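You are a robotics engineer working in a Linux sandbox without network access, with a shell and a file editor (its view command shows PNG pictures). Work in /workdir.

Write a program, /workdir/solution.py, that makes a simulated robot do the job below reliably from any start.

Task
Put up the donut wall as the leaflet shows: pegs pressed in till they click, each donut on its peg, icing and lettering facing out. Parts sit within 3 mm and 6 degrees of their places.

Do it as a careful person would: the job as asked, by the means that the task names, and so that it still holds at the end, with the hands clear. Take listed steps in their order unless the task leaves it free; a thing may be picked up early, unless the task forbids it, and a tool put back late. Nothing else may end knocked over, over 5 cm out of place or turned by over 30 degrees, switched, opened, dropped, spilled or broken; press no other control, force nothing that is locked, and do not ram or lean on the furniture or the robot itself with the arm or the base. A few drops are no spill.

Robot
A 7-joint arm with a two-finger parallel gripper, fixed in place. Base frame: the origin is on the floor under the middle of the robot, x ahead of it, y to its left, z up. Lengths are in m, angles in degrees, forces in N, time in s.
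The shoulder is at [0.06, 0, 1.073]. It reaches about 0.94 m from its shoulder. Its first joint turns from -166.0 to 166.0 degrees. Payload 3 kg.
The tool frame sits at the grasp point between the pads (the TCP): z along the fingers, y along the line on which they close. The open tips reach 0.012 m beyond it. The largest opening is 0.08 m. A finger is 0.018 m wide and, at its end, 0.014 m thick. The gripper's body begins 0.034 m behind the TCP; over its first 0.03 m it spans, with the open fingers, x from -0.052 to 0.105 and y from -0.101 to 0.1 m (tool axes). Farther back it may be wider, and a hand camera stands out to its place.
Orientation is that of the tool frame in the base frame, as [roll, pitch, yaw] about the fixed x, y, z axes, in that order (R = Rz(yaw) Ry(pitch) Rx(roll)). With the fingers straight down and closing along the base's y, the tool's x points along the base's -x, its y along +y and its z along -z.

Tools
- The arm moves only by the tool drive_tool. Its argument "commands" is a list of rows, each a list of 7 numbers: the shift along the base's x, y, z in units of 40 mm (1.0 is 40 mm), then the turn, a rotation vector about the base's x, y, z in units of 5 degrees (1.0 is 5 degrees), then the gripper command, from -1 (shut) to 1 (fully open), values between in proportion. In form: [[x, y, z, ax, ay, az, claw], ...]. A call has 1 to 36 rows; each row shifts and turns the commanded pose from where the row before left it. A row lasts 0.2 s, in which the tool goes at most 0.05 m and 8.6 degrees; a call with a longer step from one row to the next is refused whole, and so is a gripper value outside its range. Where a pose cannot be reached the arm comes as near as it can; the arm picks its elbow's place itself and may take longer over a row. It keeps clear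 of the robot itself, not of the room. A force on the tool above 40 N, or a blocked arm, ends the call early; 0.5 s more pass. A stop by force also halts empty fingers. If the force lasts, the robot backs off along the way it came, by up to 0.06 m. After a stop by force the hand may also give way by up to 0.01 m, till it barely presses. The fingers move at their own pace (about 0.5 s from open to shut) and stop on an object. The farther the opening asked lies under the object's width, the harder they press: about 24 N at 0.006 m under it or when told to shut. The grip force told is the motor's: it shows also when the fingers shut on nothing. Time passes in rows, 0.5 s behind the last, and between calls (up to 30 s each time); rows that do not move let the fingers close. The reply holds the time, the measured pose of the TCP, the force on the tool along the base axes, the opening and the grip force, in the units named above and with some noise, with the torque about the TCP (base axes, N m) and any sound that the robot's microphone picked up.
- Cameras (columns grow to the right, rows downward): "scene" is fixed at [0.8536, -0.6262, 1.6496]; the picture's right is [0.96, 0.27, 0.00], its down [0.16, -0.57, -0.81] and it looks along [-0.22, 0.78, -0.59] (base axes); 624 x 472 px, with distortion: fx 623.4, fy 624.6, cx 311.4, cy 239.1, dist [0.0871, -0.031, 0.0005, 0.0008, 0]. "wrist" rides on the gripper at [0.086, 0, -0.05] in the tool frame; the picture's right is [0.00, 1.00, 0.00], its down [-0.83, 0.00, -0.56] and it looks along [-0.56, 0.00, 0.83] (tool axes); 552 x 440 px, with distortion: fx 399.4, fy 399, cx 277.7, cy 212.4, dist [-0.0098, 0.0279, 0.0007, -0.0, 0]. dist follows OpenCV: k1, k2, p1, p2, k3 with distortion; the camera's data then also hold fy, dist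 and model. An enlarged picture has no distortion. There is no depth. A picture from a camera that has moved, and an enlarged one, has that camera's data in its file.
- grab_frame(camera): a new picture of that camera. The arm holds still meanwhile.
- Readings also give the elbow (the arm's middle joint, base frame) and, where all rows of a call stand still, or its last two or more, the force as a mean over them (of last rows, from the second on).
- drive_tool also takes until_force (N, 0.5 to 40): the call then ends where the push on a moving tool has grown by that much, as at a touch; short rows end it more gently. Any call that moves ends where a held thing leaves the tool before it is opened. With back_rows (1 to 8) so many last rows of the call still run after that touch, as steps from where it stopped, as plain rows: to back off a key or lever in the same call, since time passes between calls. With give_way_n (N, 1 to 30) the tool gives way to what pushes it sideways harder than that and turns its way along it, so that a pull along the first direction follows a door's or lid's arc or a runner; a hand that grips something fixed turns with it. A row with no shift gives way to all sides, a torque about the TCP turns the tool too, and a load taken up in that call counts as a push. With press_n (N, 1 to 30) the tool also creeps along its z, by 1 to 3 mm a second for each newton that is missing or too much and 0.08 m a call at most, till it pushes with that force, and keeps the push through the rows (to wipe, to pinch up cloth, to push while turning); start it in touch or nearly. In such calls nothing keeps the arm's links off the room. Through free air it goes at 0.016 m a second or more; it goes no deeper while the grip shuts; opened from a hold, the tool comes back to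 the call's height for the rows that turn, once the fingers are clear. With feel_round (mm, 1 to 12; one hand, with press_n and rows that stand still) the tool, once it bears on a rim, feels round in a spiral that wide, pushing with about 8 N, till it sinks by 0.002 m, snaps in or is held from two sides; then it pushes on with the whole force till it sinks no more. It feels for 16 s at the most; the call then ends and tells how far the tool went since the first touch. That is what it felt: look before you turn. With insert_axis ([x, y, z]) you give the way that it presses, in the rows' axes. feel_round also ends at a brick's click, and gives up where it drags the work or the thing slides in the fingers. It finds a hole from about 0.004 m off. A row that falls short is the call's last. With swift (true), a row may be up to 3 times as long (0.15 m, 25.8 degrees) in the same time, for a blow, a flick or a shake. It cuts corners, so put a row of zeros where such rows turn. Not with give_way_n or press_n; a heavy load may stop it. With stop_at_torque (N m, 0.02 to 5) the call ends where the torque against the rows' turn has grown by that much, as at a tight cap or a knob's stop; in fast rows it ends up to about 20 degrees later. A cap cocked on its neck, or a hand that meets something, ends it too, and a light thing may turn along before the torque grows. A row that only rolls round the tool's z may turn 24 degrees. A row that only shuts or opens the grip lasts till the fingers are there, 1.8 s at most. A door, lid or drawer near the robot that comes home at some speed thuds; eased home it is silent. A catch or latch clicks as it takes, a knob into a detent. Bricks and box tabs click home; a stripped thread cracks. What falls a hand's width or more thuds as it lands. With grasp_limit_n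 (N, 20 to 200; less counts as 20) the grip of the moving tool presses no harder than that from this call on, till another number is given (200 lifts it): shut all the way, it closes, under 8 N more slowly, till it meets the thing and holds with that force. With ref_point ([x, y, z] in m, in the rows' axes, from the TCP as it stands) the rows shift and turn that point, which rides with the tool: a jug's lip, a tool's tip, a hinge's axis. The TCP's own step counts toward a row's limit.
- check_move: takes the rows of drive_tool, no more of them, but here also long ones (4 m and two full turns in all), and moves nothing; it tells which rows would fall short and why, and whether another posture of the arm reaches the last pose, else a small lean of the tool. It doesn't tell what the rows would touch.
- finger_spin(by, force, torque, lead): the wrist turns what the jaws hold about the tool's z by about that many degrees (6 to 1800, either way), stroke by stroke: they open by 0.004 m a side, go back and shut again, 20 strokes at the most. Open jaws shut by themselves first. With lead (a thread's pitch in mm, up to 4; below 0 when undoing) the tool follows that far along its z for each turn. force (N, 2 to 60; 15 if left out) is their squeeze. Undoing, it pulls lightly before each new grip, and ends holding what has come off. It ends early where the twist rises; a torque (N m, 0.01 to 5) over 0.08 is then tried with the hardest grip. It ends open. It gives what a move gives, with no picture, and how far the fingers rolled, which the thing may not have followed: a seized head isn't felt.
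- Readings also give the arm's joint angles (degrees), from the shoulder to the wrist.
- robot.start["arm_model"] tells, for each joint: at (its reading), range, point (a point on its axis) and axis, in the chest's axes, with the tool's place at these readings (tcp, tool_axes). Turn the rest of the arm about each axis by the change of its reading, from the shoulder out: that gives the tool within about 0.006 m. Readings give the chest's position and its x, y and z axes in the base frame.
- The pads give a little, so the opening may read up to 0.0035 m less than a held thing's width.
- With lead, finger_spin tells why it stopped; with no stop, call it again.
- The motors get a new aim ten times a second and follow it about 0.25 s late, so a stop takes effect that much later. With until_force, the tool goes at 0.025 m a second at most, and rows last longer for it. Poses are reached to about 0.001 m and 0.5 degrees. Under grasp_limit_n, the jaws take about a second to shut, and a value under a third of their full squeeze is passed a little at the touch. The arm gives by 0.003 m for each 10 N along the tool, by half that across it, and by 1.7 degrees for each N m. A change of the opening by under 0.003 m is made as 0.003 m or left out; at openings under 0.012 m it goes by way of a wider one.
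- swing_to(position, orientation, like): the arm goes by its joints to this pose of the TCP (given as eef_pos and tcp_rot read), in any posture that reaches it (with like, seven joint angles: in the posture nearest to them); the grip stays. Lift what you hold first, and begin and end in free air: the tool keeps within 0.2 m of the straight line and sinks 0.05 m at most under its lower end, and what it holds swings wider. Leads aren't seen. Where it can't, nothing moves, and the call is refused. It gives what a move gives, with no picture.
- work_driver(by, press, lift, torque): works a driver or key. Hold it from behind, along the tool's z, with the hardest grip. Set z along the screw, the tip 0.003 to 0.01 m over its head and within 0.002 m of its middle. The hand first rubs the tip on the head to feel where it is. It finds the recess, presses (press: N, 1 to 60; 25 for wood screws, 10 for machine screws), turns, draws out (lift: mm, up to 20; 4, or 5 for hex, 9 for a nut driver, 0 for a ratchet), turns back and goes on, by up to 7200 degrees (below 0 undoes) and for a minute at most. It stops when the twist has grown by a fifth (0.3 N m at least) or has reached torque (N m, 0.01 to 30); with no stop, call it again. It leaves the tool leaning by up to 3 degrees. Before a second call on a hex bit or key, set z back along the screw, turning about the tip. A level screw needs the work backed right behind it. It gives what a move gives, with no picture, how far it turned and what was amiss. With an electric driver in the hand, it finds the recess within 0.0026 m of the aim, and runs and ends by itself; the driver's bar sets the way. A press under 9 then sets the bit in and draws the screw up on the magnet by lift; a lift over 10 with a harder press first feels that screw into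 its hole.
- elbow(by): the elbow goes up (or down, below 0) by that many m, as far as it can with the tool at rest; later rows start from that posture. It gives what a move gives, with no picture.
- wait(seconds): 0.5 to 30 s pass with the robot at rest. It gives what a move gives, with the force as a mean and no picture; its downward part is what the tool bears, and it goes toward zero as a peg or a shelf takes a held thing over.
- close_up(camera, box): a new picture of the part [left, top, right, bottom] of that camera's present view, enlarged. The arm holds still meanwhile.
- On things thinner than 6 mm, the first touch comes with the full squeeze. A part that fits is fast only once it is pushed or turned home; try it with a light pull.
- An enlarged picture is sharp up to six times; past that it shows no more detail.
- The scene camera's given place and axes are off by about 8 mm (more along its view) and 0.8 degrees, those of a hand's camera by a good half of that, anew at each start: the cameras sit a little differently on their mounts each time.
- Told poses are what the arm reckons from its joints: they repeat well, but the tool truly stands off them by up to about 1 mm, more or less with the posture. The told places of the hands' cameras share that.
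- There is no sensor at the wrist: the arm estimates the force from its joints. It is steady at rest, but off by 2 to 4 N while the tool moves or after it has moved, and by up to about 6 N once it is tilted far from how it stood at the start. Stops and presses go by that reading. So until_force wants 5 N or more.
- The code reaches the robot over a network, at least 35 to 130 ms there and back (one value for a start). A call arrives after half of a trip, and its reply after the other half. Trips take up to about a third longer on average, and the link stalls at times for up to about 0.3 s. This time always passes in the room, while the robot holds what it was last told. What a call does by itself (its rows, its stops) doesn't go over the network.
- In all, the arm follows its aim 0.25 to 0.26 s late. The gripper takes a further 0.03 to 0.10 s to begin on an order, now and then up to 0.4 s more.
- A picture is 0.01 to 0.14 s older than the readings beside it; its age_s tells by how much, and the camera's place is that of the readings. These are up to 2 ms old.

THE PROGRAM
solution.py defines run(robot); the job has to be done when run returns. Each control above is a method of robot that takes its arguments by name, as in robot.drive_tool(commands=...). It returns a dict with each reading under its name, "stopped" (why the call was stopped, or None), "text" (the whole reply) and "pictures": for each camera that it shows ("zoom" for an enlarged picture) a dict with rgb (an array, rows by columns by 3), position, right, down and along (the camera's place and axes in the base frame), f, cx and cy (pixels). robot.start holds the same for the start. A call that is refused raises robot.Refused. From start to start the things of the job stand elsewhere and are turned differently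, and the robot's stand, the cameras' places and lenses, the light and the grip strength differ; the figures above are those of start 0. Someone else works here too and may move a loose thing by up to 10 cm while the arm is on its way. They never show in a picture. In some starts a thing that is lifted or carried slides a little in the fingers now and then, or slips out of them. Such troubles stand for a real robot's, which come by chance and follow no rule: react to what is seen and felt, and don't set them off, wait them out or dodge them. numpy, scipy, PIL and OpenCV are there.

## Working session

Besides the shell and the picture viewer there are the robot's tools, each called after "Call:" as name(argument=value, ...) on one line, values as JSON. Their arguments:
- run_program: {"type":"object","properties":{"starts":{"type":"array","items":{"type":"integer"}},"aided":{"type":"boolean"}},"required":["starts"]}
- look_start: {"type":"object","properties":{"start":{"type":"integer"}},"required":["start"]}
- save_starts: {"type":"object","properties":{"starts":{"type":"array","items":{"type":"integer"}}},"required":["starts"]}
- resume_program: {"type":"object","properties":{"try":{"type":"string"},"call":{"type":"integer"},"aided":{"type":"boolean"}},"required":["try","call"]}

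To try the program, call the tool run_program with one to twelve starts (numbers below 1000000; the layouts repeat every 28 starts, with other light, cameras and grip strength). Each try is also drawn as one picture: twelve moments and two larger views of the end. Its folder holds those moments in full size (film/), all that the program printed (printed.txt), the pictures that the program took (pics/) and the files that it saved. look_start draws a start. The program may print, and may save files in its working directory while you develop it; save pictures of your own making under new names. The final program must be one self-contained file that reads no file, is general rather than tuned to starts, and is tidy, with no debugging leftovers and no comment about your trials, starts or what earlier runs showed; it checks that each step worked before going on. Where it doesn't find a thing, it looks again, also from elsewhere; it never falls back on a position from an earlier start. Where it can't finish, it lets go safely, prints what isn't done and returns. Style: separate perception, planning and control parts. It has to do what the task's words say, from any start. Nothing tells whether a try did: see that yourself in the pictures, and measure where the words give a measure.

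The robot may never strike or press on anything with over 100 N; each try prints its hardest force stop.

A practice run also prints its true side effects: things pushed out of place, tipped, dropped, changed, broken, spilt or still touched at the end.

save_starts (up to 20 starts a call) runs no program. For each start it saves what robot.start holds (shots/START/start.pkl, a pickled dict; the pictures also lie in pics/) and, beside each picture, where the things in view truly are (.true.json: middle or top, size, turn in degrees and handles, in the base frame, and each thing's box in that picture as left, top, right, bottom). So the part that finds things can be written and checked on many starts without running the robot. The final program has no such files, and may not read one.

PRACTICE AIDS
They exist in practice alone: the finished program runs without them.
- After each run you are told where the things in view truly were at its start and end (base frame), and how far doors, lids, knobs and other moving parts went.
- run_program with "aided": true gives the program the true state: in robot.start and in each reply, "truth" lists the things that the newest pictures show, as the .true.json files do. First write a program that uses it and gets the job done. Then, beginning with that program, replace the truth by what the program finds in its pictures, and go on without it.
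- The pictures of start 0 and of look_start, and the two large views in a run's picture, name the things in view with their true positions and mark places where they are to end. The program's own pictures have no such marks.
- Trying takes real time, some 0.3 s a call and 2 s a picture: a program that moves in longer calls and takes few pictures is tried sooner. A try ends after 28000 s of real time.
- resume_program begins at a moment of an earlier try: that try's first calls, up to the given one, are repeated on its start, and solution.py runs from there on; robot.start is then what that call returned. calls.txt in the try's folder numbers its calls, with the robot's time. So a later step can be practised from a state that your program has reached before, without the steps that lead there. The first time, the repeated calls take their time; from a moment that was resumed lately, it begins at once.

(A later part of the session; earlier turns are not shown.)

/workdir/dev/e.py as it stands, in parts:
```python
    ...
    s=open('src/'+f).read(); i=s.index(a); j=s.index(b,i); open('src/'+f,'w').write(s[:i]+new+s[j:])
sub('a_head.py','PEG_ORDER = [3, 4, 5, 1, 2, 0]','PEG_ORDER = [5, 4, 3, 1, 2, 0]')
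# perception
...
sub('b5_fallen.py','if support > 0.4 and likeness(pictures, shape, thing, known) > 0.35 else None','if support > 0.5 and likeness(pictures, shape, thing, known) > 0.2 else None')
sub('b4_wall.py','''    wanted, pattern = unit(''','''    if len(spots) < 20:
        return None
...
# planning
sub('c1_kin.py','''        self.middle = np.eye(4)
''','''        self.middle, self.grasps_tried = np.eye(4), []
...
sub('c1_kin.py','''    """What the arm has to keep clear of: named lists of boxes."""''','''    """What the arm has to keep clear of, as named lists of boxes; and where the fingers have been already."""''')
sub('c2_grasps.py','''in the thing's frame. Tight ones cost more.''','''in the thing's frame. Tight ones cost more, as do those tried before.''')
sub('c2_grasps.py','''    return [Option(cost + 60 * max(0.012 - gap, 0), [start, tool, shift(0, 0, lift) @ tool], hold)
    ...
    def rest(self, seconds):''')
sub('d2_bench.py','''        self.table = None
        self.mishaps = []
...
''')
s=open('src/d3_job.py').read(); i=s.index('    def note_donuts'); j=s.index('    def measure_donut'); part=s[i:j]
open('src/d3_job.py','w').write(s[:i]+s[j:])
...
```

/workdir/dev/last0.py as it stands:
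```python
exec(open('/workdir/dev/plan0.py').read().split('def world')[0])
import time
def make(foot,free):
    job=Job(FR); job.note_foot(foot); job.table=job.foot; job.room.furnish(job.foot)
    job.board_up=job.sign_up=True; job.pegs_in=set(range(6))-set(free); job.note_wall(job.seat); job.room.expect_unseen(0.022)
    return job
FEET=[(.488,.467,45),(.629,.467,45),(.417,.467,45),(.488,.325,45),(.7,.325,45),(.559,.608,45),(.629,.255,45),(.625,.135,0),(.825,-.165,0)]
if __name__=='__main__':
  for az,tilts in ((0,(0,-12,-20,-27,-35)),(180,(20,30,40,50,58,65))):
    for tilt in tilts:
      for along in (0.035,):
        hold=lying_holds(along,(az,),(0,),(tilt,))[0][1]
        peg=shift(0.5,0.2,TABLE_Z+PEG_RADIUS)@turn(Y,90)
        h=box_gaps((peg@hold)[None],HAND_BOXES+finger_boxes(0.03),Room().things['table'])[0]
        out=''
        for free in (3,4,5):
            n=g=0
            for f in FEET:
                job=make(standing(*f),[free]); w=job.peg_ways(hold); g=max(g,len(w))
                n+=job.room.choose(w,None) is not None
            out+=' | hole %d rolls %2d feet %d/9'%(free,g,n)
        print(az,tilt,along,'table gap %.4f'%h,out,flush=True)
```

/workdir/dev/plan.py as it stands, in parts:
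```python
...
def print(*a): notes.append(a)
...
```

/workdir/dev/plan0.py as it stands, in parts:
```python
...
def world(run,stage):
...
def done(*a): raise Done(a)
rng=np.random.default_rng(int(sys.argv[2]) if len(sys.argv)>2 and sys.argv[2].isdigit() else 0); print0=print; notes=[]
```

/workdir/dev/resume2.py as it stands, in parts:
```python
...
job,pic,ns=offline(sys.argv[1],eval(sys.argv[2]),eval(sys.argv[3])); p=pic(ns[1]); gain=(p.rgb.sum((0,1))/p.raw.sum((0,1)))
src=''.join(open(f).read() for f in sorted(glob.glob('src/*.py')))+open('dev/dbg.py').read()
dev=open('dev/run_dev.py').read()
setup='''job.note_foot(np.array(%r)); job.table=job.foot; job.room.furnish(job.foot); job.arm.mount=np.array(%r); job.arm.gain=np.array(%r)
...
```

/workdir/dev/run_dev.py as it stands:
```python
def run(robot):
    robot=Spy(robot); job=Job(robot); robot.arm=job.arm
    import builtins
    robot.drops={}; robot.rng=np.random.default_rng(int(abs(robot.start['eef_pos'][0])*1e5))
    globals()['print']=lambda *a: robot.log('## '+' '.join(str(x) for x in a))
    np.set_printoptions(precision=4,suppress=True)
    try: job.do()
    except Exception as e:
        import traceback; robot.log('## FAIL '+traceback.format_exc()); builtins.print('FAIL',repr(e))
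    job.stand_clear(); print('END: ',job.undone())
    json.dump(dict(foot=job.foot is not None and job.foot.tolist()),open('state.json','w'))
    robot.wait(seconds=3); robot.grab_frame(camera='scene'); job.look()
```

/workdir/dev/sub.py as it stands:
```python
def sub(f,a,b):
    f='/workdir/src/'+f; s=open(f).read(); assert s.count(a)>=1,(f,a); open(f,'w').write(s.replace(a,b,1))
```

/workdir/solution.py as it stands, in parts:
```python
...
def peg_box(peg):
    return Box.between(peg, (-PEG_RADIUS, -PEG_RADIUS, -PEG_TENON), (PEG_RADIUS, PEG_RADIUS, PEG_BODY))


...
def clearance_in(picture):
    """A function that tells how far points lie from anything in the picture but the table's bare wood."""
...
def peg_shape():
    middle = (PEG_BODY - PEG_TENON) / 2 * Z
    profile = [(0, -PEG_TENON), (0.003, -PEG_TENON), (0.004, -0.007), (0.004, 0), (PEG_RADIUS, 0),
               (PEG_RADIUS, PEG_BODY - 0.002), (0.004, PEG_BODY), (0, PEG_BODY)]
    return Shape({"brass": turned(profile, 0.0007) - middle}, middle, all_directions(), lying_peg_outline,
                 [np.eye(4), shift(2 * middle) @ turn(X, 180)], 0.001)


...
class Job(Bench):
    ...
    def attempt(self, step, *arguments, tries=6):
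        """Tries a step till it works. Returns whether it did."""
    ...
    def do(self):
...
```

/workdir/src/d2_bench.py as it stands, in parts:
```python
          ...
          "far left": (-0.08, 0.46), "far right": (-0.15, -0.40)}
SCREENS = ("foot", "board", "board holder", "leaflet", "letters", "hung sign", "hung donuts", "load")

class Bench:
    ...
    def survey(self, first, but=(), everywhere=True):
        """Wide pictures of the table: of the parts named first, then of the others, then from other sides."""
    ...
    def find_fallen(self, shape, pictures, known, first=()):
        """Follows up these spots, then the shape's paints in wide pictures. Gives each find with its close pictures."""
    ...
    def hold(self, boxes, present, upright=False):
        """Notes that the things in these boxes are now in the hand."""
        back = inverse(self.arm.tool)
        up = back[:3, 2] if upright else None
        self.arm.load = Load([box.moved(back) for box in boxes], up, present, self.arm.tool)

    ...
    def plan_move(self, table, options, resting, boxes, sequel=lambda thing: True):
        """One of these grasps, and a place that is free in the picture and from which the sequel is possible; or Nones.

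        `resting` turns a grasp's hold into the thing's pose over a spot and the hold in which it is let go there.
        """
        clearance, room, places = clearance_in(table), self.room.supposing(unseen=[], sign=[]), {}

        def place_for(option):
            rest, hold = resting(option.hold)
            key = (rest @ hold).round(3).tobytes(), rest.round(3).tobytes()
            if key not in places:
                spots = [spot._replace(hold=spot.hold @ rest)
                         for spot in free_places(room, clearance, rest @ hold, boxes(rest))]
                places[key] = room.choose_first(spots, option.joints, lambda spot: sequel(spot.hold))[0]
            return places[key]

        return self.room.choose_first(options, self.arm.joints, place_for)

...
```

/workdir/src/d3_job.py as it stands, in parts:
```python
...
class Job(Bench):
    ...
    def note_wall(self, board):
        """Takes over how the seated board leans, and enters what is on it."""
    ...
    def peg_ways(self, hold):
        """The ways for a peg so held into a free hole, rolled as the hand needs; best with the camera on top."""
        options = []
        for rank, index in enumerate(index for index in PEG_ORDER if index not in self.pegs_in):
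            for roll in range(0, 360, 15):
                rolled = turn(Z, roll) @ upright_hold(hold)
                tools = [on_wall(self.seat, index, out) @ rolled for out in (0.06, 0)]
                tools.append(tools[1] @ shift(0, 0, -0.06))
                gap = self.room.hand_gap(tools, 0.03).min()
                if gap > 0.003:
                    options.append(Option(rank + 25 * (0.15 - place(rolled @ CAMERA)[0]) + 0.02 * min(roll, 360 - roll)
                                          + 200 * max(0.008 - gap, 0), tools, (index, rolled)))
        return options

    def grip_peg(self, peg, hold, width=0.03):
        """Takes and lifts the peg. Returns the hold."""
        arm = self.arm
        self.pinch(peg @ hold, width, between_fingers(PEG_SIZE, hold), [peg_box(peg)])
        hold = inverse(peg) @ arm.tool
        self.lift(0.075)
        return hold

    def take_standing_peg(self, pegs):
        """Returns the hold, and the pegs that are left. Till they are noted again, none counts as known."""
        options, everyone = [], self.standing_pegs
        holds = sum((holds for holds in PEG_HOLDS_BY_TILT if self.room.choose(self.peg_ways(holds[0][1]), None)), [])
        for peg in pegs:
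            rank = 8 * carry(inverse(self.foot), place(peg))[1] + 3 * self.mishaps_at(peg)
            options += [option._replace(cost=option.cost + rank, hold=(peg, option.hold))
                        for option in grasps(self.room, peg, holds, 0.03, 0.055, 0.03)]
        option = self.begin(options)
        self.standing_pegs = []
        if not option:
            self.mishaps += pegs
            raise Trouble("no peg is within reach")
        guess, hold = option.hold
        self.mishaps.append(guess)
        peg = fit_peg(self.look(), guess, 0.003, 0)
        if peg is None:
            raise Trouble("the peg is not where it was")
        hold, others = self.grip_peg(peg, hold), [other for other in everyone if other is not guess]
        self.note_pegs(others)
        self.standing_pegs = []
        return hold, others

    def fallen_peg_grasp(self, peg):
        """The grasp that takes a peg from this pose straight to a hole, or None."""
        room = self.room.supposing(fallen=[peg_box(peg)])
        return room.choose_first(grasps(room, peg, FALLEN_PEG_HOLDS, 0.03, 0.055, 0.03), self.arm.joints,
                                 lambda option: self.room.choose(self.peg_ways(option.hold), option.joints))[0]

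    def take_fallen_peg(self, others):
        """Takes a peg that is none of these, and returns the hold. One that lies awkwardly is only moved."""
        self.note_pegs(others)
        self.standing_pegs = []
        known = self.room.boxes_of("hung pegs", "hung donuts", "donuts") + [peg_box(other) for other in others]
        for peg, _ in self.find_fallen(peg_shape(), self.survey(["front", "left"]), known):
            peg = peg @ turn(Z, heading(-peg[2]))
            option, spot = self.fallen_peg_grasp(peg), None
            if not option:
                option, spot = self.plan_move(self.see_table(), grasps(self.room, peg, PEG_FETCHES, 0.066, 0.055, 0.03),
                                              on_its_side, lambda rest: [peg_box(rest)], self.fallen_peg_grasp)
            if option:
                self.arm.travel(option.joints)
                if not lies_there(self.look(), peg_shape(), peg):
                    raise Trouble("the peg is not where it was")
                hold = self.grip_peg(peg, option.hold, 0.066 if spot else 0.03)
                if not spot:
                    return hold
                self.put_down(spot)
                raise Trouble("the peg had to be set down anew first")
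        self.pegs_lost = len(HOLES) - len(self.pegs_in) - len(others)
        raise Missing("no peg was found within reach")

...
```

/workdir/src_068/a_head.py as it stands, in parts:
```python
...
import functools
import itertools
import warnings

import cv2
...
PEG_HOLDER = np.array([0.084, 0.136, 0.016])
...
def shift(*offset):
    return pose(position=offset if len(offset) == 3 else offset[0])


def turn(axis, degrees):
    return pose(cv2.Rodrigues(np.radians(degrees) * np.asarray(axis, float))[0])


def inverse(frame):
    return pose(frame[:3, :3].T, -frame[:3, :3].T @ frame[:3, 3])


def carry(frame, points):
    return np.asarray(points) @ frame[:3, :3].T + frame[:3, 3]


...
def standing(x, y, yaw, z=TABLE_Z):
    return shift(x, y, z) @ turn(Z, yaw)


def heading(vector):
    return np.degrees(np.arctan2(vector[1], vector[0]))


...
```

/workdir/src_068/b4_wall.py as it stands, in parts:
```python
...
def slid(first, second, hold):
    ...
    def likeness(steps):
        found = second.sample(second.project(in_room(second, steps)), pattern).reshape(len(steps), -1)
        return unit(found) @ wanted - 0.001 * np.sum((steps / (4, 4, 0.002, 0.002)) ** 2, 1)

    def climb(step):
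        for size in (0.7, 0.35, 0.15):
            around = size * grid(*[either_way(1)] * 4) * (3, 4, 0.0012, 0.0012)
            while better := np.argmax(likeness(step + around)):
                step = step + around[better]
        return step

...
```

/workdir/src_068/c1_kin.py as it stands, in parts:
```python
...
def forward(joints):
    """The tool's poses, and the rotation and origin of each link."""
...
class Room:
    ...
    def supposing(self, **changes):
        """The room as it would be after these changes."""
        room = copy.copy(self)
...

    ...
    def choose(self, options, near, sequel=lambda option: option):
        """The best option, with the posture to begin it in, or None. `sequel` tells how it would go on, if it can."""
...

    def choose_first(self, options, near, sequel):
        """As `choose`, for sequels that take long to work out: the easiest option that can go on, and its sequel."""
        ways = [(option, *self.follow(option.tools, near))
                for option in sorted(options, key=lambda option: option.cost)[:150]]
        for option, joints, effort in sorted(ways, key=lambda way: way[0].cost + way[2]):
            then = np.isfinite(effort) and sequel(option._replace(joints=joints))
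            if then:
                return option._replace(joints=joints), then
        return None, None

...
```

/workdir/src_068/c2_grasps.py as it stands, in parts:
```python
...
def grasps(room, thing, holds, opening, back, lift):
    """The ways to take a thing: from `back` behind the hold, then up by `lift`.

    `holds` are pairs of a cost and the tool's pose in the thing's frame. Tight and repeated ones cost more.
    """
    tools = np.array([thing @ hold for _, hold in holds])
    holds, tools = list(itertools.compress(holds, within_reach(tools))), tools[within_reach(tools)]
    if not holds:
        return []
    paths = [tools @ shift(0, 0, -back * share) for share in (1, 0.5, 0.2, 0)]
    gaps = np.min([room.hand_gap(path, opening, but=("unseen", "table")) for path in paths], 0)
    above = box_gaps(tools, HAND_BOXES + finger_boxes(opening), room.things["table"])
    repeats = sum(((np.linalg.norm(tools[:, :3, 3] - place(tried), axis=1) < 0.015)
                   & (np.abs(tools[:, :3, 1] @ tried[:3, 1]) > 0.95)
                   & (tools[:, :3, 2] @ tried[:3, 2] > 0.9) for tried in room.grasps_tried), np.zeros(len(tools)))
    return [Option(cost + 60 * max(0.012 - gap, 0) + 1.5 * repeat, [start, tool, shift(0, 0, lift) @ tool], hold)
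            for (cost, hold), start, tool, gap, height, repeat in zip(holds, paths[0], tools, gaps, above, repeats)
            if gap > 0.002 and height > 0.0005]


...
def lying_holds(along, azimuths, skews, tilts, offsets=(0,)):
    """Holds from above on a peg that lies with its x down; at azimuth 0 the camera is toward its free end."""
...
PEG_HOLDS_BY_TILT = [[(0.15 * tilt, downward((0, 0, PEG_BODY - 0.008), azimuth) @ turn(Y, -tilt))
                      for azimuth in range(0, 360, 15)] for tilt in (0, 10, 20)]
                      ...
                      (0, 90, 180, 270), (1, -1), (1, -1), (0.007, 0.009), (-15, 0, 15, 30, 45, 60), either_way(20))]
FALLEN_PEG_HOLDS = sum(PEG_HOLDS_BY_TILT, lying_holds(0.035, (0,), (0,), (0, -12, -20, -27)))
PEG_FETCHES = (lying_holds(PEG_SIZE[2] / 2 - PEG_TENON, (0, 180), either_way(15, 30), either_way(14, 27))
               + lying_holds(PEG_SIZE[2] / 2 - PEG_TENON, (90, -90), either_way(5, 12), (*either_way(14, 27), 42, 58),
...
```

```bash
cd /workdir && cat > dev/e10.py <<'E'
exec(open('/workdir/dev/sub.py').read())
sub('a_head.py','import itertools\n','import itertools\nimport time\n')
sub('b4_wall.py','''            while better := np.argmax(likeness(step + around)):
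                step = step + around[better]
''','''            for _ in range(200):
                better = np.argmax(likeness(step + around))
                if not better:
                    break
                step = step + around[better]
''')
sub('c1_kin.py','''    def choose_first(self, options, near, sequel):
        """As `choose`, for sequels that take long to work out: the easiest option that can go on, and its sequel."""
''','''    def choose_first(self, options, near, sequel, deadline):
        """As `choose`, for sequels that take long to work out: the easiest option that can go on, and its sequel.

        Gives Nones if there is none, or if none is found before the processor's time reaches the deadline.
        """
''')
sub('c1_kin.py','''            then = np.isfinite(effort) and sequel(option._replace(joints=joints))
''','''            then = np.isfinite(effort) and time.process_time() < deadline and sequel(option._replace(joints=joints))
''')
sub('d2_bench.py','''SCREENS = (''','''PLANNING_SECONDS = 120
SCREENS = (''')
sub('d2_bench.py','''        clearance, room, places = clearance_in(table), self.room.supposing(unseen=[], sign=[]), {}
''','''        clearance, room, places = clearance_in(table), self.room.supposing(unseen=[], sign=[]), {}
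        deadline = time.process_time() + PLANNING_SECONDS
''')
sub('d2_bench.py','lambda spot: sequel(spot.hold))[0]','lambda spot: sequel(spot.hold), deadline)[0]')
sub('d2_bench.py','self.arm.joints, place_for)','self.arm.joints, place_for, deadline)')
sub('c2_grasps.py','''    tools = np.array([thing @ hold for _, hold in holds])
''','''    tools = np.reshape([thing @ hold for _, hold in holds], (-1, 4, 4))
''')
sub('c2_grasps.py','''FALLEN_PEG_HOLDS = sum(PEG_HOLDS_BY_TILT, lying_holds(0.035, (0,), (0,), (0, -12, -20, -27)))
''','''# The last hold on a lying peg is by the corners of the pads; it alone gets into a hole under another peg.
LYING_PEG_HOLDS_BY_TILT = [*(lying_holds(0.035, (0,), (0,), (tilt,)) for tilt in (0, -12, -20, -27)),
                           [(cost + 10, hold) for cost, hold in lying_holds(0.038, (180,), (0,), (52,))]]
''')
sub('d3_job.py','''        """The ways for a peg so held into a free hole, rolled as the hand needs; best with the camera on top."""
        options = []
        for rank, index in enumerate(index for index in PEG_ORDER if index not in self.pegs_in):
''','''        """The ways for a peg so held into a free hole, rolled as the hand needs; best with the camera on top.

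        The bottom row comes first, since it is hard to reach under the pegs of the top row.
        """
        options = []
        for rank, index in enumerate(index for index in PEG_ORDER if index not in self.pegs_in):
            rank += 10 * (index < 3)
''')
sub('d3_job.py','''    def grip_peg(self, peg''','''    def peg_holds(self, families):
        """The holds of those families in which a peg gets into a free hole."""
        return sum((holds for holds in families if self.room.choose(self.peg_ways(holds[0][1]), None)), [])

    def grip_peg(self, peg''')
sub('d3_job.py','''        options, everyone = [], self.standing_pegs
        holds = sum((holds for holds in PEG_HOLDS_BY_TILT if self.room.choose(self.peg_ways(holds[0][1]), None)), [])
''','''        options, everyone, holds = [], self.standing_pegs, self.peg_holds(PEG_HOLDS_BY_TILT)
''')
sub('d3_job.py','''    def fallen_peg_grasp(self, peg):
        """The grasp that takes a peg from this pose straight to a hole, or None."""
        room = self.room.supposing(fallen=[peg_box(peg)])
        return room.choose_first(grasps(room, peg, FALLEN_PEG_HOLDS, 0.03, 0.055, 0.03), self.arm.joints,
                                 lambda option: self.room.choose(self.peg_ways(option.hold), option.joints))[0]
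''','''    def fallen_peg_grasp(self, holds, peg):
        """The best grasp of a peg at this pose by one of these holds, or None."""
        room = self.room.supposing(fallen=[peg_box(peg)])
        return room.choose(grasps(room, peg, holds, 0.03, 0.055, 0.03), self.arm.joints)
''')
sub('d3_job.py','''        for peg, _ in self.find_fallen(peg_shape(), self.survey(["front", "left"]), known):
            peg = peg @ turn(Z, heading(-peg[2]))
            option, spot = self.fallen_peg_grasp(peg), None
''','''        grasp = functools.partial(self.fallen_peg_grasp, self.peg_holds(PEG_HOLDS_BY_TILT + LYING_PEG_HOLDS_BY_TILT))
        for peg, _ in self.find_fallen(peg_shape(), self.survey(["front", "left"]), known):
            peg = peg @ turn(Z, heading(-peg[2]))
            option, spot = grasp(peg), None
''')
sub('d3_job.py','lambda rest: [peg_box(rest)], self.fallen_peg_grasp)','lambda rest: [peg_box(rest)], grasp)')
E
python dev/e10.py && sh mkfinal.sh && grep -n "choose_first\|FALLEN_PEG" solution.py; grep -l "plan_move\|fetch_sign" dev/*.py | head -20
```

```text
unused numpy 17
2725 lines; longest 120
1311:    def choose_first(self, options, near, sequel, deadline):
1927:                places[key] = room.choose_first(spots, option.joints, lambda spot: sequel(spot.hold), deadline)[0]
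1930:        return self.room.choose_first(options, self.arm.joints, place_for, deadline)
dev/final_031.py
dev/final_041.py
dev/final_048.py
dev/final_068.py
dev/old_d2_job.py
dev/plan.py
dev/t80.py
```

```bash
cd /workdir && cat dev/plan.py; echo ------; cat dev/t80.py; echo -----; ls dev/*.py -t | head -12; cat dev/thung.py | head -30
```

```text
exec(open('/workdir/dev/lib.py').read())
exec(''.join(open(f).read() for f in sorted(glob.glob('/workdir/src/d*.py'))))
class FR:
    start=dict(tcp_rot=[-180,0,-180],eef_pos=[0.2154,0.4126,1.0658],opening=0.08,grip_force=0); start['joint angles']=[69.3,-18,0,138.8,0,59.1,69.4]
def world(run,stage):
    S=shots(run); job=Job(FR); foot=np.array(json.load(open(run+'/state.json'))['foot']); job.note_foot(foot); job.table=job.foot; job.room.furnish(foot)
    T=[i for i in S if i['kind']=='scene'][-1]['truth']+[t for i in S[:12] for t in i['truth']]
    g=lambda n:[t for t in T if n in t['name']][0]
    job.board_up=True; job.sign_up=stage>0; job.pegs_in=set(range(1,6)) if stage==1 else set(range(6)) if stage>1 else set(); job.note_wall(job.seat)
    h=g('board holder'); job.room.things['board holder']=[Box.on(standing(*h['centre'][:2],h['yaw']),BOARD_HOLDER)]
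    h=g('peg holder'); job.peg_holder=standing(*h['centre'][:2],h['yaw']); job.note_pegs([]); job.room.expect_unseen(0.022 if stage else 0.06)
    tgt=carry(foot,(-0.15,0,0)); best=min((i for i in S if i['kind']=='wrist' and 'survey' in i['tag']),key=lambda i:np.linalg.norm(place(ground(pic_of(i),TABLE_Z))-tgt))
    pic=pic_of(best); job.see_table=lambda:pic; job.off=np.linalg.norm(place(ground(pic,TABLE_Z))-tgt)
    return job,pic
class Done(Exception): pass
def done(*a): raise Done(a)
rng=np.random.default_rng(int(sys.argv[2]) if len(sys.argv)>2 else 0); print0=print; notes=[]
def print(*a): notes.append(a)
def spot(job,pic,need):
    c=clearance_in(pic)
    for _ in range(999):
        p=carry(job.foot,(rng.uniform(-.27,-.09),rng.uniform(-.4,.35),0))
        if c(p[None])[0]>need: return p
for run in ['runs/023_start%d'%k for k in (29,32,36,37,39,48)]:
    for k in range(3):
        mode=sys.argv[1]; job,pic=world(run,dict(donut=2,peg=1,sign=0)[mode]); t0=time.time(); notes.clear(); p=spot(job,pic,0.03 if mode!='sign' else 0.05); yaw=rng.uniform(0,360)
        loc=carry(inverse(job.foot),p).round(2)[:2]
        try:
            if mode=='donut':
                d=shift(p+(0.0105 if k<2 else 0.027)*Z)@turn(Z,yaw)@turn(Y,180 if k<2 else 90); job.take_donut=done; job.lay_out_donut('pink',d,pic)
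            if mode=='peg':
                peg=shift(p+0.006*Z)@turn(Z,yaw)@turn(Y,90)@turn(Z,rng.uniform(0,360)); job.find_fallen=lambda *a:[(peg,None)]; job.arm.travel=done
                peg=peg@turn(Z,heading(-peg[2])); o=job.fallen_peg_grasp(peg); notes.append('direct' if o else 'fetch')
                job.arm.travel=lambda j:(notes.append(np.degrees(np.arccos(-forward(j)[0][2,2])).round()),done())
                job.take_fallen_peg()
            if mode=='sign':
                sg=shift(p+(0.01 if k<2 else 0.021)*Z)@turn(Z,yaw)@turn(Y,(90,-90,180)[k])@shift(0,0,-0.021); job.note_sign(sg); job.take_sign=lambda o,w:(notes.append((round(float(o.cost),1),w)),done())
                job.fetch_sign()
        except Done: print0(run[-2:],k,loc,'ok %.1fs'%(time.time()-t0),notes,round(job.off,2))
        except Trouble as e: print0(run[-2:],k,loc,'FAIL %.1fs'%(time.time()-t0),e,round(job.off,2))
------
exec(open('/workdir/dev/plan0.py').read().split('class Done')[0])
for run,sh,mid in (('runs/025_start47',(0.4015,0.5262),(0.391,0.515)),('runs/025_start41',(0.5006,0.6013),(0.506,0.585)),('runs/025_start35',(0.3859,0.5805),(0.395,0.594))):
    job,pic=world(run,1); job.pegs_in={1,2,3,4,5}; job.note_wall(job.seat)
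    peg=along_axis(np.r_[np.subtract(mid,sh),0],np.r_[sh,0.746]); peg=peg@turn(Z,heading(-peg[2]))
    print(run,carry(inverse(job.foot),carry(peg,0.0165*Z)).round(3),(inverse(job.foot)@peg)[:3,2].round(2))
    t0=time.time(); print(' direct',job.fallen_peg_grasp(peg) is not None)
    for w in (0.066,0.03):
        o=grasps(job.room,peg,PEG_FETCHES,w,0.055,0.03); print(' fetch',w,len(o),'reachable',sum(np.isfinite(job.room.follow(x.tools)[1]) for x in o))
        a,b=job.plan_move(pic,o,on_its_side,lambda r:[peg_box(r)],job.fallen_peg_grasp); print('  plan',a is not None,round(time.time()-t0,1))
    T=np.array([peg@h for _,h in PEG_FETCHES])
    for name,bx in job.room.things.items():
        if bx and name not in('unseen',): 
            g=box_gaps(T,HAND_BOXES+finger_boxes(0.066),bx); 
            if (g<0.002).any(): print('    ',name,(g<0.002).sum(),'of',len(T))
-----
dev/e10.py
dev/order.py
dev/last1.py
dev/last0.py
dev/ends068.py
dev/final_068.py
dev/ends048.py
dev/final_048.py
dev/resume2.py
dev/t113b.py
dev/t113.py
dev/t219b.py
exec(open('/workdir/dev/plan0.py').read())
for run in sys.argv[1:]:
  job,table=world(run,2); job.donuts_on=set(range(6)); job.note_wall(job.seat)
  S=[i for i in shots(run) if 'inspect' in i['tag']][-3:]; it=iter(S)
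  job.view=lambda *a,**k: pic_of(next(it))
  notes=[]; print=lambda *a: notes.append(' '.join(str(x) for x in a).replace('np.float64','')); job.inspect(0.002); print=print0
  print(run,job.flaws,[n[5:] for n in notes if n.startswith('hung')])
```

```bash
cd /workdir && cat > dev/last2.py <<'E'
__name__='x'
exec(open('/workdir/dev/last0.py').read())
for free in ([0,1,2,3,4,5],[3],[4],[5],[0],[2],[0,3],[0,1,2]):
  out=''
  for f in FEET[::2]:
    job=make(standing(*f),free); t=time.process_time()
    row=''
    for holds in PEG_HOLDS_BY_TILT+LYING_PEG_HOLDS_BY_TILT:
        o=job.room.choose(job.peg_ways(holds[0][1]),None); row+=str(o.hold[0]) if o else '-'
    out+=' %s (%.1fs)'%(row,time.process_time()-t)
  print(free,out,flush=True)
E
timeout 550 python dev/last2.py
```

```text
[0, 1, 2, 3, 4, 5]  55522255 (0.6s) 55422255 (0.8s) 55502255 (0.6s) 55502255 (0.6s) 55502255 (0.6s)
[3]  333----3 (0.2s) 333----3 (0.2s) 333----3 (0.2s) 333----3 (0.2s) 333----3 (0.2s)
[4]  444----4 (0.3s) 444----4 (0.3s) 444----4 (0.2s) 444----4 (0.2s) 444----4 (0.2s)
[5]  555----5 (0.2s) 555----5 (0.3s) 555----5 (0.2s) 555----5 (0.2s) 555----5 (0.2s)
[0]  00000000 (0.3s) 00000000 (0.2s) 00000000 (0.3s) 00000000 (0.3s) 00000000 (0.3s)
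[2]  22222222 (0.2s) 22222222 (0.3s) 222-2222 (0.3s) 222-2222 (0.3s) 222-2222 (0.2s)
[0, 3]  33300033 (0.4s) 33300033 (0.3s) 33300033 (0.4s) 33300033 (0.4s) 33300033 (0.3s)
[0, 1, 2]  11122221 (0.6s) 11122221 (0.5s) 11102221 (0.4s) 11102221 (0.4s) 11102211 (0.5s)
```

```bash
cd /workdir && sed -i "s/o=job.fallen_peg_grasp(peg); notes/o=job.fallen_peg_grasp(job.peg_holds(PEG_HOLDS_BY_TILT+LYING_PEG_HOLDS_BY_TILT),peg); notes/" dev/plan.py && (timeout 500 python dev/plan.py sign 1 > dev/p1.txt 2>&1 & timeout 500 python dev/plan.py peg 1 > dev/p2.txt 2>&1; timeout 300 python dev/plan.py donut 1 > dev/p3.txt 2>&1; wait); cat dev/p1.txt dev/p2.txt dev/p3.txt | cut -c1-110
```

```text
29 0 [-0.24 -0.04] ok 3.8s [(2.6, 0.075)] 0.0
29 1 [-0.21  0.01] ok 3.5s [(2.6, 0.075)] 0.0
29 2 [-0.15 -0.02] ok 3.4s [(2.3, 0.075)] 0.0
32 0 [-0.13 -0.01] ok 3.0s [(2.8, 0.075)] 0.0
32 1 [-0.24 -0.11] ok 4.1s [(2.6, 0.075)] 0.0
32 2 [-0.12 -0.11] ok 3.6s [(2.3, 0.075)] 0.0
36 0 [-0.24 -0.11] ok 4.7s [(2.3, 0.075)] 0.28
36 1 [-0.2  -0.15] ok 5.1s [(2.6, 0.075)] 0.28
36 2 [-0.13 -0.2 ] ok 4.9s [(2.3, 0.075)] 0.28
37 0 [-0.23 -0.03] ok 4.3s [(2.3, 0.075)] 0.0
37 1 [-0.18  0.01] ok 3.4s [(2.6, 0.075)] 0.0
37 2 [-0.18 -0.12] ok 3.7s [(2.3, 0.075)] 0.0
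39 0 [-0.24 -0.07] ok 4.1s [(2.6, 0.075)] 0.0
39 1 [-0.16 -0.11] ok 4.2s [(2.3, 0.075)] 0.0
39 2 [-0.17 -0.08] ok 4.0s [(2.3, 0.075)] 0.0
48 0 [-0.12 -0.13] ok 3.9s [(2.3, 0.075)] 0.0
48 1 [-0.23 -0.04] ok 3.9s [(2.6, 0.075)] 0.0
48 2 [-0.15 -0.11] ok 4.0s [(2.3, 0.075)] 0.0
Traceback (most recent call last):
  File "/workdir/dev/plan.py", line 35, in <module>
    job.take_fallen_peg()
    ~~~~~~~~~~~~~~~~~~~^^
TypeError: Job.take_fallen_peg() missing 1 required positional argument: 'others'
29 0 [-0.24  0.31] ok 4.2s [('lay out', np.float64(7.759635969139108), array([ 0.4067,  0.    ,  0.9135, -0.00
29 1 [-0.2   0.01] ok 4.0s [('lay out', np.float64(7.7596359691391115), array([ 0.4067,  0.    ,  0.9135, -0.0
29 2 [-0.13  0.  ] ok 3.5s [('lay out', np.float64(2.26), array([ 0.866,  0.   ,  0.5  , -0.001]), array([-0.8
32 0 [-0.22 -0.04] ok 5.4s [('lay out', np.float64(7.75963596913911), array([ 0.4067,  0.    ,  0.9135, -0.007
32 1 [-0.1   0.14] ok 3.3s [('lay out', np.float64(7.75963596913911), array([ 0.4067,  0.    ,  0.9135, -0.007
32 2 [-0.13  0.06] ok 4.4s [('lay out', np.float64(3.3204958183210644), array([ 0.7431,  0.    ,  0.6691, -0.0
36 0 [-0.16 -0.2 ] ok 6.3s [('lay out', np.float64(7.75963596913911), array([ 0.4067,  0.    ,  0.9135, -0.007
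36 1 [-0.19 -0.19] ok 6.7s [('lay out', np.float64(7.75963596913911), array([ 0.4067,  0.    ,  0.9135, -0.007
36 2 [-0.12 -0.19] ok 7.1s [('lay out', np.float64(1.3046143153065262), array([ 0.9945,  0.    , -0.1045,  0.0
37 0 [-0.18  0.27] ok 4.8s [('lay out', np.float64(7.75963596913911), array([ 0.4067,  0.    ,  0.9135, -0.007
37 1 [-0.15  0.29] ok 4.5s [('lay out', np.float64(7.75963596913911), array([ 0.4067,  0.    ,  0.9135, -0.007
37 2 [-0.23  0.22] ok 6.2s [('lay out', np.float64(1.4449964039857308), array([ 0.9945,  0.    , -0.1045,  0.0
39 0 [-0.22 -0.08] ok 5.9s [('lay out', np.float64(7.75963596913911), array([ 0.4067,  0.    ,  0.9135, -0.007
39 1 [-0.16 -0.11] ok 5.4s [('lay out', np.float64(7.75963596913911), array([ 0.4067,  0.    ,  0.9135, -0.007
39 2 [-0.15 -0.08] ok 6.1s [('lay out', np.float64(1.3312241235161548), array([-0.866,  0.   , -0.5  ,  0.001]
48 0 [-0.21  0.01] ok 5.8s [('lay out', np.float64(7.75963596913911), array([ 0.4067,  0.    ,  0.9135, -0.007
48 1 [-0.22  0.17] ok 5.6s [('lay out', np.float64(7.75963596913911), array([ 0.4067,  0.    ,  0.9135, -0.007
48 2 [-0.25 -0.12] ok 8.8s [('lay out', np.float64(1.3046143153065262), array([ 0.9945,  0.    , -0.1045,  0.0
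```

```bash
cd /workdir && sed -i 's/PLANNING_SECONDS = 120/PLANNING_SECONDS = 60/' src/d2_bench.py && cat > dev/last3.py <<'E'
exec(open('/workdir/dev/plan0.py').read())
def spot(job,pic,need):
    c=clearance_in(pic)
    for _ in range(999):
        p=carry(job.foot,(rng.uniform(-.27,-.09),rng.uniform(-.4,.35),0))
        if c(p[None])[0]>need: return p
for run in ['runs/023_start%d'%k for k in eval(sys.argv[1])]:
    for k in range(6):
        job,pic=world(run,1); job.pegs_in=set(range(6))-{3+k%3}; job.note_wall(job.seat); t0=time.time(); notes.clear(); yaw=rng.uniform(0,360)
        p=spot(job,pic,0.03) if k<3 else carry(job.peg_holder,(rng.uniform(-.02,.02),rng.uniform(-.04,.04),PEG_HOLDER[2]))
        loc=carry(inverse(job.foot),p).round(2)
        peg=shift(p+0.006*Z)@turn(Z,yaw)@turn(Y,90)@turn(Z,rng.uniform(0,360))@shift(0,0,-0.016); job.find_fallen=lambda *a:[(peg,None)]
        peg=peg@turn(Z,heading(-peg[2])); o=job.fallen_peg_grasp(job.peg_holds(PEG_HOLDS_BY_TILT+LYING_PEG_HOLDS_BY_TILT),peg); notes.append('direct' if o else 'fetch')
        job.arm.travel=lambda j:(notes.append(int(np.degrees(np.arccos(-forward(j)[0][2,2])))),done())
        try: job.take_fallen_peg([])
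        except Done: print(run[-2:],k,loc,'ok %.1fs'%(time.time()-t0),notes,flush=True)
        except Trouble as e: print(run[-2:],k,loc,'FAIL %.1fs'%(time.time()-t0),e,flush=True)
E
(timeout 550 python dev/last3.py 29,32,36 1 > dev/p1.txt 2>&1 & timeout 550 python dev/last3.py 37,39,48 2 > dev/p2.txt 2>&1; wait); cat dev/p1.txt dev/p2.txt
```

```text
29 0 [-0.1  -0.17  0.  ] ok 0.6s ['direct', 51]
29 1 [-0.2   0.01  0.  ] ok 0.5s ['direct', 52]
29 2 [-0.17 -0.15  0.  ] ok 0.6s ['direct', 52]
29 3 [-0.2   0.16  0.02] ok 0.4s ['direct', 52]
29 4 [-0.15  0.17  0.02] ok 4.6s ['fetch', 0]
29 5 [-0.14  0.14  0.02] ok 0.5s ['direct', 52]
32 0 [-0.13  0.06  0.  ] ok 0.6s ['direct', 51]
32 1 [-0.17 -0.06  0.  ] ok 4.6s ['fetch', 0]
32 2 [-0.12  0.04  0.  ] ok 0.6s ['direct', 51]
32 3 [-0.15  0.26  0.02] ok 0.4s ['direct', 51]
32 4 [-0.14  0.25  0.02] ok 4.5s ['fetch', 0]
32 5 [-0.18  0.25  0.02] ok 4.5s ['fetch', 0]
36 0 [-0.19 -0.19  0.  ] ok 0.6s ['direct', 52]
36 1 [-0.24 -0.12  0.  ] ok 0.8s ['direct', 51]
36 2 [-0.24 -0.1   0.  ] ok 0.9s ['direct', 52]
36 3 [-0.2   0.27  0.02] ok 0.5s ['direct', 52]
36 4 [-0.17  0.24  0.02] ok 0.5s ['direct', 51]
36 5 [-0.16  0.24  0.02] ok 6.3s ['fetch', 0]
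37 0 [-0.25  0.05  0.  ] ok 5.4s ['fetch', 0]
37 1 [-0.26 -0.19  0.  ] ok 5.6s ['fetch', 0]
37 2 [-0.24 -0.08  0.  ] ok 0.6s ['direct', 51]
37 3 [-0.15  0.14  0.02] ok 0.6s ['direct', 52]
37 4 [-0.2   0.15  0.02] ok 0.5s ['direct', 52]
37 5 [-0.2   0.13  0.02] ok 0.5s ['direct', 52]
39 0 [-0.11  0.11  0.  ] ok 0.6s ['direct', 51]
39 1 [-0.2  -0.01  0.  ] ok 0.6s ['direct', 51]
39 2 [-0.19  0.27  0.  ] ok 0.6s ['direct', 52]
39 3 [-0.03  0.25  0.02] ok 4.0s ['fetch', 0]
39 4 [-0.08  0.24  0.02] ok 0.5s ['direct', 51]
39 5 [-0.01  0.26  0.02] ok 0.5s ['direct', 51]
48 0 [-0.13 -0.09  0.  ] ok 6.0s ['fetch', 0]
48 1 [-0.24  0.05  0.  ] ok 5.2s ['fetch', 0]
48 2 [-0.1   0.16  0.  ] ok 3.5s ['fetch', 0]
48 3 [-0.14  0.25  0.02] ok 0.5s ['direct', 51]
48 4 [-0.21  0.26  0.02] ok 4.6s ['fetch', 0]
48 5 [-0.22  0.25  0.02] ok 0.5s ['direct', 52]
```

```bash
cd /workdir && cat > dev/mk_last.py <<'E'
import glob
src=''.join(open(f).read() for f in sorted(glob.glob('src/*.py')))+open('dev/dbg.py').read()
dev=open('dev/run_dev.py').read()
setup='''try:
        all(job.attempt(step) for step in (job.find_the_foot, job.find_the_board, job.calibrate_camera))
        job.attempt(job.ready_sign, tries=3); job.attempt(job.put_up_board); job.attempt(job.put_up_sign, tries=9)
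        orig = job.peg_ways
        job.peg_ways = lambda hold: [o for o in orig(hold) if o.hold[0] < 3]
        for _ in range(3): job.attempt(job.press_peg, tries=9)
        job.peg_ways = orig
        for _ in range(3):
            robot.drops={'press_peg':[1,1.0]}
            job.attempt(job.press_peg, tries=9)'''
open('solution.py','w').write(src+dev.replace('try: job.do()',setup))
E
python dev/mk_last.py && python -c "exec(open('solution.py').read())"
```

```text
(no output)
```

Call:
run_program(starts=[233,241,5,12], aided=true)

```text
start 233: the program ran to its end; ended at 2118 s after 1034 calls; force stops 0; side effects: none; picture: runs/069_start233/film.png
truly, at the start (base frame, m): peg board middle [0.18, 0.734, 0.856], turned 47.0 degrees; donut sign middle [0.525, 0.76, 0.761], turned -48.0 degrees; pink ring donut middle [0.724, 0.136, 0.756], turned 18.0 degrees; brown ring donut middle [0.451, 0.3, 0.75], turned -32.0 degrees; white ring donut middle [0.425, 0.398, 0.75], turned -132.0 degrees; white ring donut middle [0.585, 0.223, 0.757], turned 33.0 degrees; pink ring donut middle [0.523, 0.368, 0.75], turned -92.0 degrees; brown ring donut middle [0.695, 0.276, 0.757], turned 120.0 degrees; donut peg middle [0.278, 0.493, 0.773], turned -43.0 degrees; donut peg middle [0.311, 0.527, 0.773], turned -43.0 degrees; donut peg middle [0.344, 0.562, 0.773], turned -43.0 degrees; donut peg middle [0.313, 0.46, 0.773], turned -43.0 degrees; donut peg middle [0.346, 0.494, 0.773], turned -43.0 degrees; donut peg middle [0.379, 0.529, 0.773], turned -43.0 degrees
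truly, at the end (base frame, m): peg board middle [0.565, 0.538, 0.856], turned -42.0 degrees; donut sign middle [0.565, 0.538, 0.969], turned -42.0 degrees; brown ring donut middle [0.451, 0.3, 0.75], turned -32.0 degrees; white ring donut middle [0.425, 0.398, 0.75], turned -132.0 degrees; white ring donut middle [0.585, 0.223, 0.757], turned 33.0 degrees; pink ring donut middle [0.523, 0.368, 0.75], turned -92.0 degrees; donut peg middle [0.212, 0.572, 0.746], turned 102.0 degrees; donut peg middle [0.235, 0.674, 0.746], turned 27.0 degrees; donut peg middle [0.613, 0.464, 0.906], turned -121.0 degrees; donut peg middle [0.55, 0.52, 0.906], turned 139.0 degrees; donut peg middle [0.486, 0.577, 0.906], turned -148.0 degrees; peg holder middle [0.326, 0.51, 0.748], turned -45.0 degrees; board holder middle [0.179, 0.734, 0.757], turned -44.0 degrees; marble foot middle [0.567, 0.542, 0.756], turned -42.0 degrees; barrel plug middle [0.021, 0.928, 0.746], turned -45.0 degrees; link lead middle [-0.054, 0.886, 0.743]

start 241: the program ran to its end; ended at 646 s after 414 calls; force stops 0; side effects: none; picture: runs/069_start241/film.png
truly, at the start (base frame, m): peg board middle [0.42, 0.651, 0.856], turned 64.0 degrees; donut sign middle [0.497, 0.526, 0.761], turned -6.0 degrees; pink ring donut middle [0.897, -0.008, 0.755], turned -47.0 degrees; brown ring donut middle [0.616, 0.206, 0.75], turned -105.0 degrees; white ring donut middle [0.762, 0.061, 0.757], turned 116.0 degrees; white ring donut middle [0.829, -0.138, 0.75], turned 155.0 degrees; pink ring donut middle [0.558, 0.134, 0.75], turned -140.0 degrees; brown ring donut middle [0.809, -0.029, 0.757], turned -104.0 degrees; donut peg middle [0.418, 0.314, 0.773], turned -56.0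 degrees; donut peg middle [0.457, 0.341, 0.773], turned -56.0 degrees; donut peg middle [0.497, 0.368, 0.773], turned -56.0 degrees; donut peg middle [0.445, 0.274, 0.773], turned -56.0 degrees; donut peg middle [0.484, 0.301, 0.773], turned -56.0 degrees; donut peg middle [0.524, 0.328, 0.773], turned -56.0 degrees; peg holder middle [0.471, 0.321, 0.748], turned -56.0 degrees; marble foot middle [0.7, 0.325, 0.756], turned -45.0 degrees
truly, at the end (base frame, m): peg board middle [0.696, 0.323, 0.856], turned -45.0 degrees; donut sign middle [0.696, 0.322, 0.969], turned -45.0 degrees; pink ring donut middle [0.897, -0.008, 0.755], turned -47.0 degrees; brown ring donut middle [0.616, 0.206, 0.75], turned -105.0 degrees; white ring donut middle [0.762, 0.061, 0.757], turned 116.0 degrees; white ring donut middle [0.829, -0.138, 0.75], turned 155.0 degrees; pink ring donut middle [0.558, 0.134, 0.75], turned -140.0 degrees; brown ring donut middle [0.809, -0.029, 0.757], turned -104.0 degrees; donut peg middle [0.62, 0.367, 0.831], turned 137.0 degrees; donut peg middle [0.68, 0.307, 0.831], turned -46.0 degrees; donut peg middle [0.74, 0.247, 0.831], turned 135.0 degrees; donut peg middle [0.62, 0.367, 0.906], turned -7.0 degrees; donut peg middle [0.74, 0.247, 0.906], turned 135.0 degrees; donut peg middle [0.68, 0.307, 0.906], turned 134.0 degrees; peg holder middle [0.47, 0.323, 0.748], turned -55.0 degrees; marble foot middle [0.7, 0.325, 0.756], turned -45.0 degrees

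start 5: the program ran to its end; ended at 917 s after 549 calls; force stops 0; side effects: none; picture: runs/069_start5/film.png
truly, at the start (base frame, m): peg board middle [0.158, 0.712, 0.856], turned 35.0 degrees; donut sign middle [0.328, 0.691, 0.761], turned -71.0 degrees; pink ring donut middle [0.475, 0.267, 0.75], turned 158.0 degrees; brown ring donut middle [0.828, 0.171, 0.75], turned -4.0 degrees; white ring donut middle [0.546, 0.131, 0.757], turned 169.0 degrees; white ring donut middle [0.696, 0.19, 0.757], turned -70.0 degrees; pink ring donut middle [0.423, 0.204, 0.75], turned -141.0 degrees; brown ring donut middle [0.38, 0.333, 0.75], turned -104.0 degrees; donut peg middle [0.161, 0.541, 0.773], turned -61.0 degrees; donut peg middle [0.204, 0.565, 0.773], turned -61.0 degrees; donut peg middle [0.246, 0.588, 0.773], turned -61.0 degrees; donut peg middle [0.185, 0.499, 0.773], turned -61.0 degrees; donut peg middle [0.227, 0.523, 0.773], turned -61.0 degrees; donut peg middle [0.269, 0.546, 0.773], turned -61.0 degrees; slate platter middle [0.635, 0.15, 0.743], turned -48.0 degrees
truly, at the end (base frame, m): peg board middle [0.486, 0.463, 0.856], turned -45.0 degrees; donut sign middle [0.485, 0.463, 0.969], turned -45.0 degrees; pink ring donut middle [0.475, 0.267, 0.75], turned 158.0 degrees; brown ring donut middle [0.828, 0.171, 0.75], turned -4.0 degrees; white ring donut middle [0.546, 0.131, 0.757], turned 169.0 degrees; white ring donut middle [0.696, 0.19, 0.757], turned -70.0 degrees; pink ring donut middle [0.423, 0.204, 0.75], turned -141.0 degrees; brown ring donut middle [0.38, 0.333, 0.75], turned -104.0 degrees; donut peg middle [0.47, 0.447, 0.832], turned 136.0 degrees; donut peg middle [0.498, 0.791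, 0.746], turned -145.0 degrees; donut peg middle [0.529, 0.387, 0.831], turned -150.0 degrees; donut peg middle [0.409, 0.507, 0.905], turned 143.0 degrees; donut peg middle [0.53, 0.387, 0.906], turned -45.0 degrees; donut peg middle [0.47, 0.447, 0.906], turned 136.0 degrees; slate platter middle [0.635, 0.15, 0.743], turned -48.0 degrees

start 12: the program ran to its end; ended at 647 s after 403 calls; force stops 0; side effects: none; picture: runs/069_start12/film.png
truly, at the start (base frame, m): peg board middle [0.045, 0.64, 0.856], turned 63.0 degrees; donut sign middle [0.358, 0.709, 0.761], turned 112.0 degrees; pink ring donut middle [0.494, 0.098, 0.756], turned -144.0 degrees; brown ring donut middle [0.556, 0.237, 0.757], turned -49.0 degrees; white ring donut middle [0.564, 0.333, 0.754], turned 54.0 degrees; white ring donut middle [0.423, 0.211, 0.754], turned 71.0 degrees; pink ring donut middle [0.719, 0.194, 0.756], turned 42.0 degrees; brown ring donut middle [0.655, 0.29, 0.757], turned -156.0 degrees; donut peg middle [0.111, 0.446, 0.773], turned -26.0 degrees; donut peg middle [0.132, 0.489, 0.773], turned -26.0 degrees; donut peg middle [0.153, 0.533, 0.773], turned -26.0 degrees; donut peg middle [0.155, 0.425, 0.773], turned -26.0 degrees; donut peg middle [0.176, 0.468, 0.773], turned -26.0 degrees; donut peg middle [0.197, 0.512, 0.773], turned -26.0 degrees; slate platter middle [0.584, 0.205, 0.743], turned -49.0 degrees; marble foot middle [0.417, 0.467, 0.756], turned -45.0 degrees
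truly, at the end (base frame, m): peg board middle [0.414, 0.464, 0.856], turned -45.0 degrees; donut sign middle [0.414, 0.464, 0.969], turned -45.0 degrees; pink ring donut middle [0.494, 0.098, 0.756], turned -144.0 degrees; brown ring donut middle [0.556, 0.237, 0.757], turned -49.0 degrees; white ring donut middle [0.423, 0.211, 0.754], turned 71.0 degrees; donut peg middle [0.398, 0.448, 0.831], turned -45.0 degrees; donut peg middle [0.337, 0.508, 0.831], turned 134.0 degrees; donut peg middle [0.398, 0.448, 0.906], turned 136.0 degrees; donut peg middle [0.338, 0.508, 0.906], turned -126.0 degrees; peg holder middle [0.154, 0.479, 0.748], turned -26.0 degrees; marble foot middle [0.417, 0.467, 0.756], turned -45.0 degrees; board holder middle [0.046, 0.639, 0.757], turned -27.0 degrees; slate platter middle [0.584, 0.205, 0.743], turned -49.0 degrees
```

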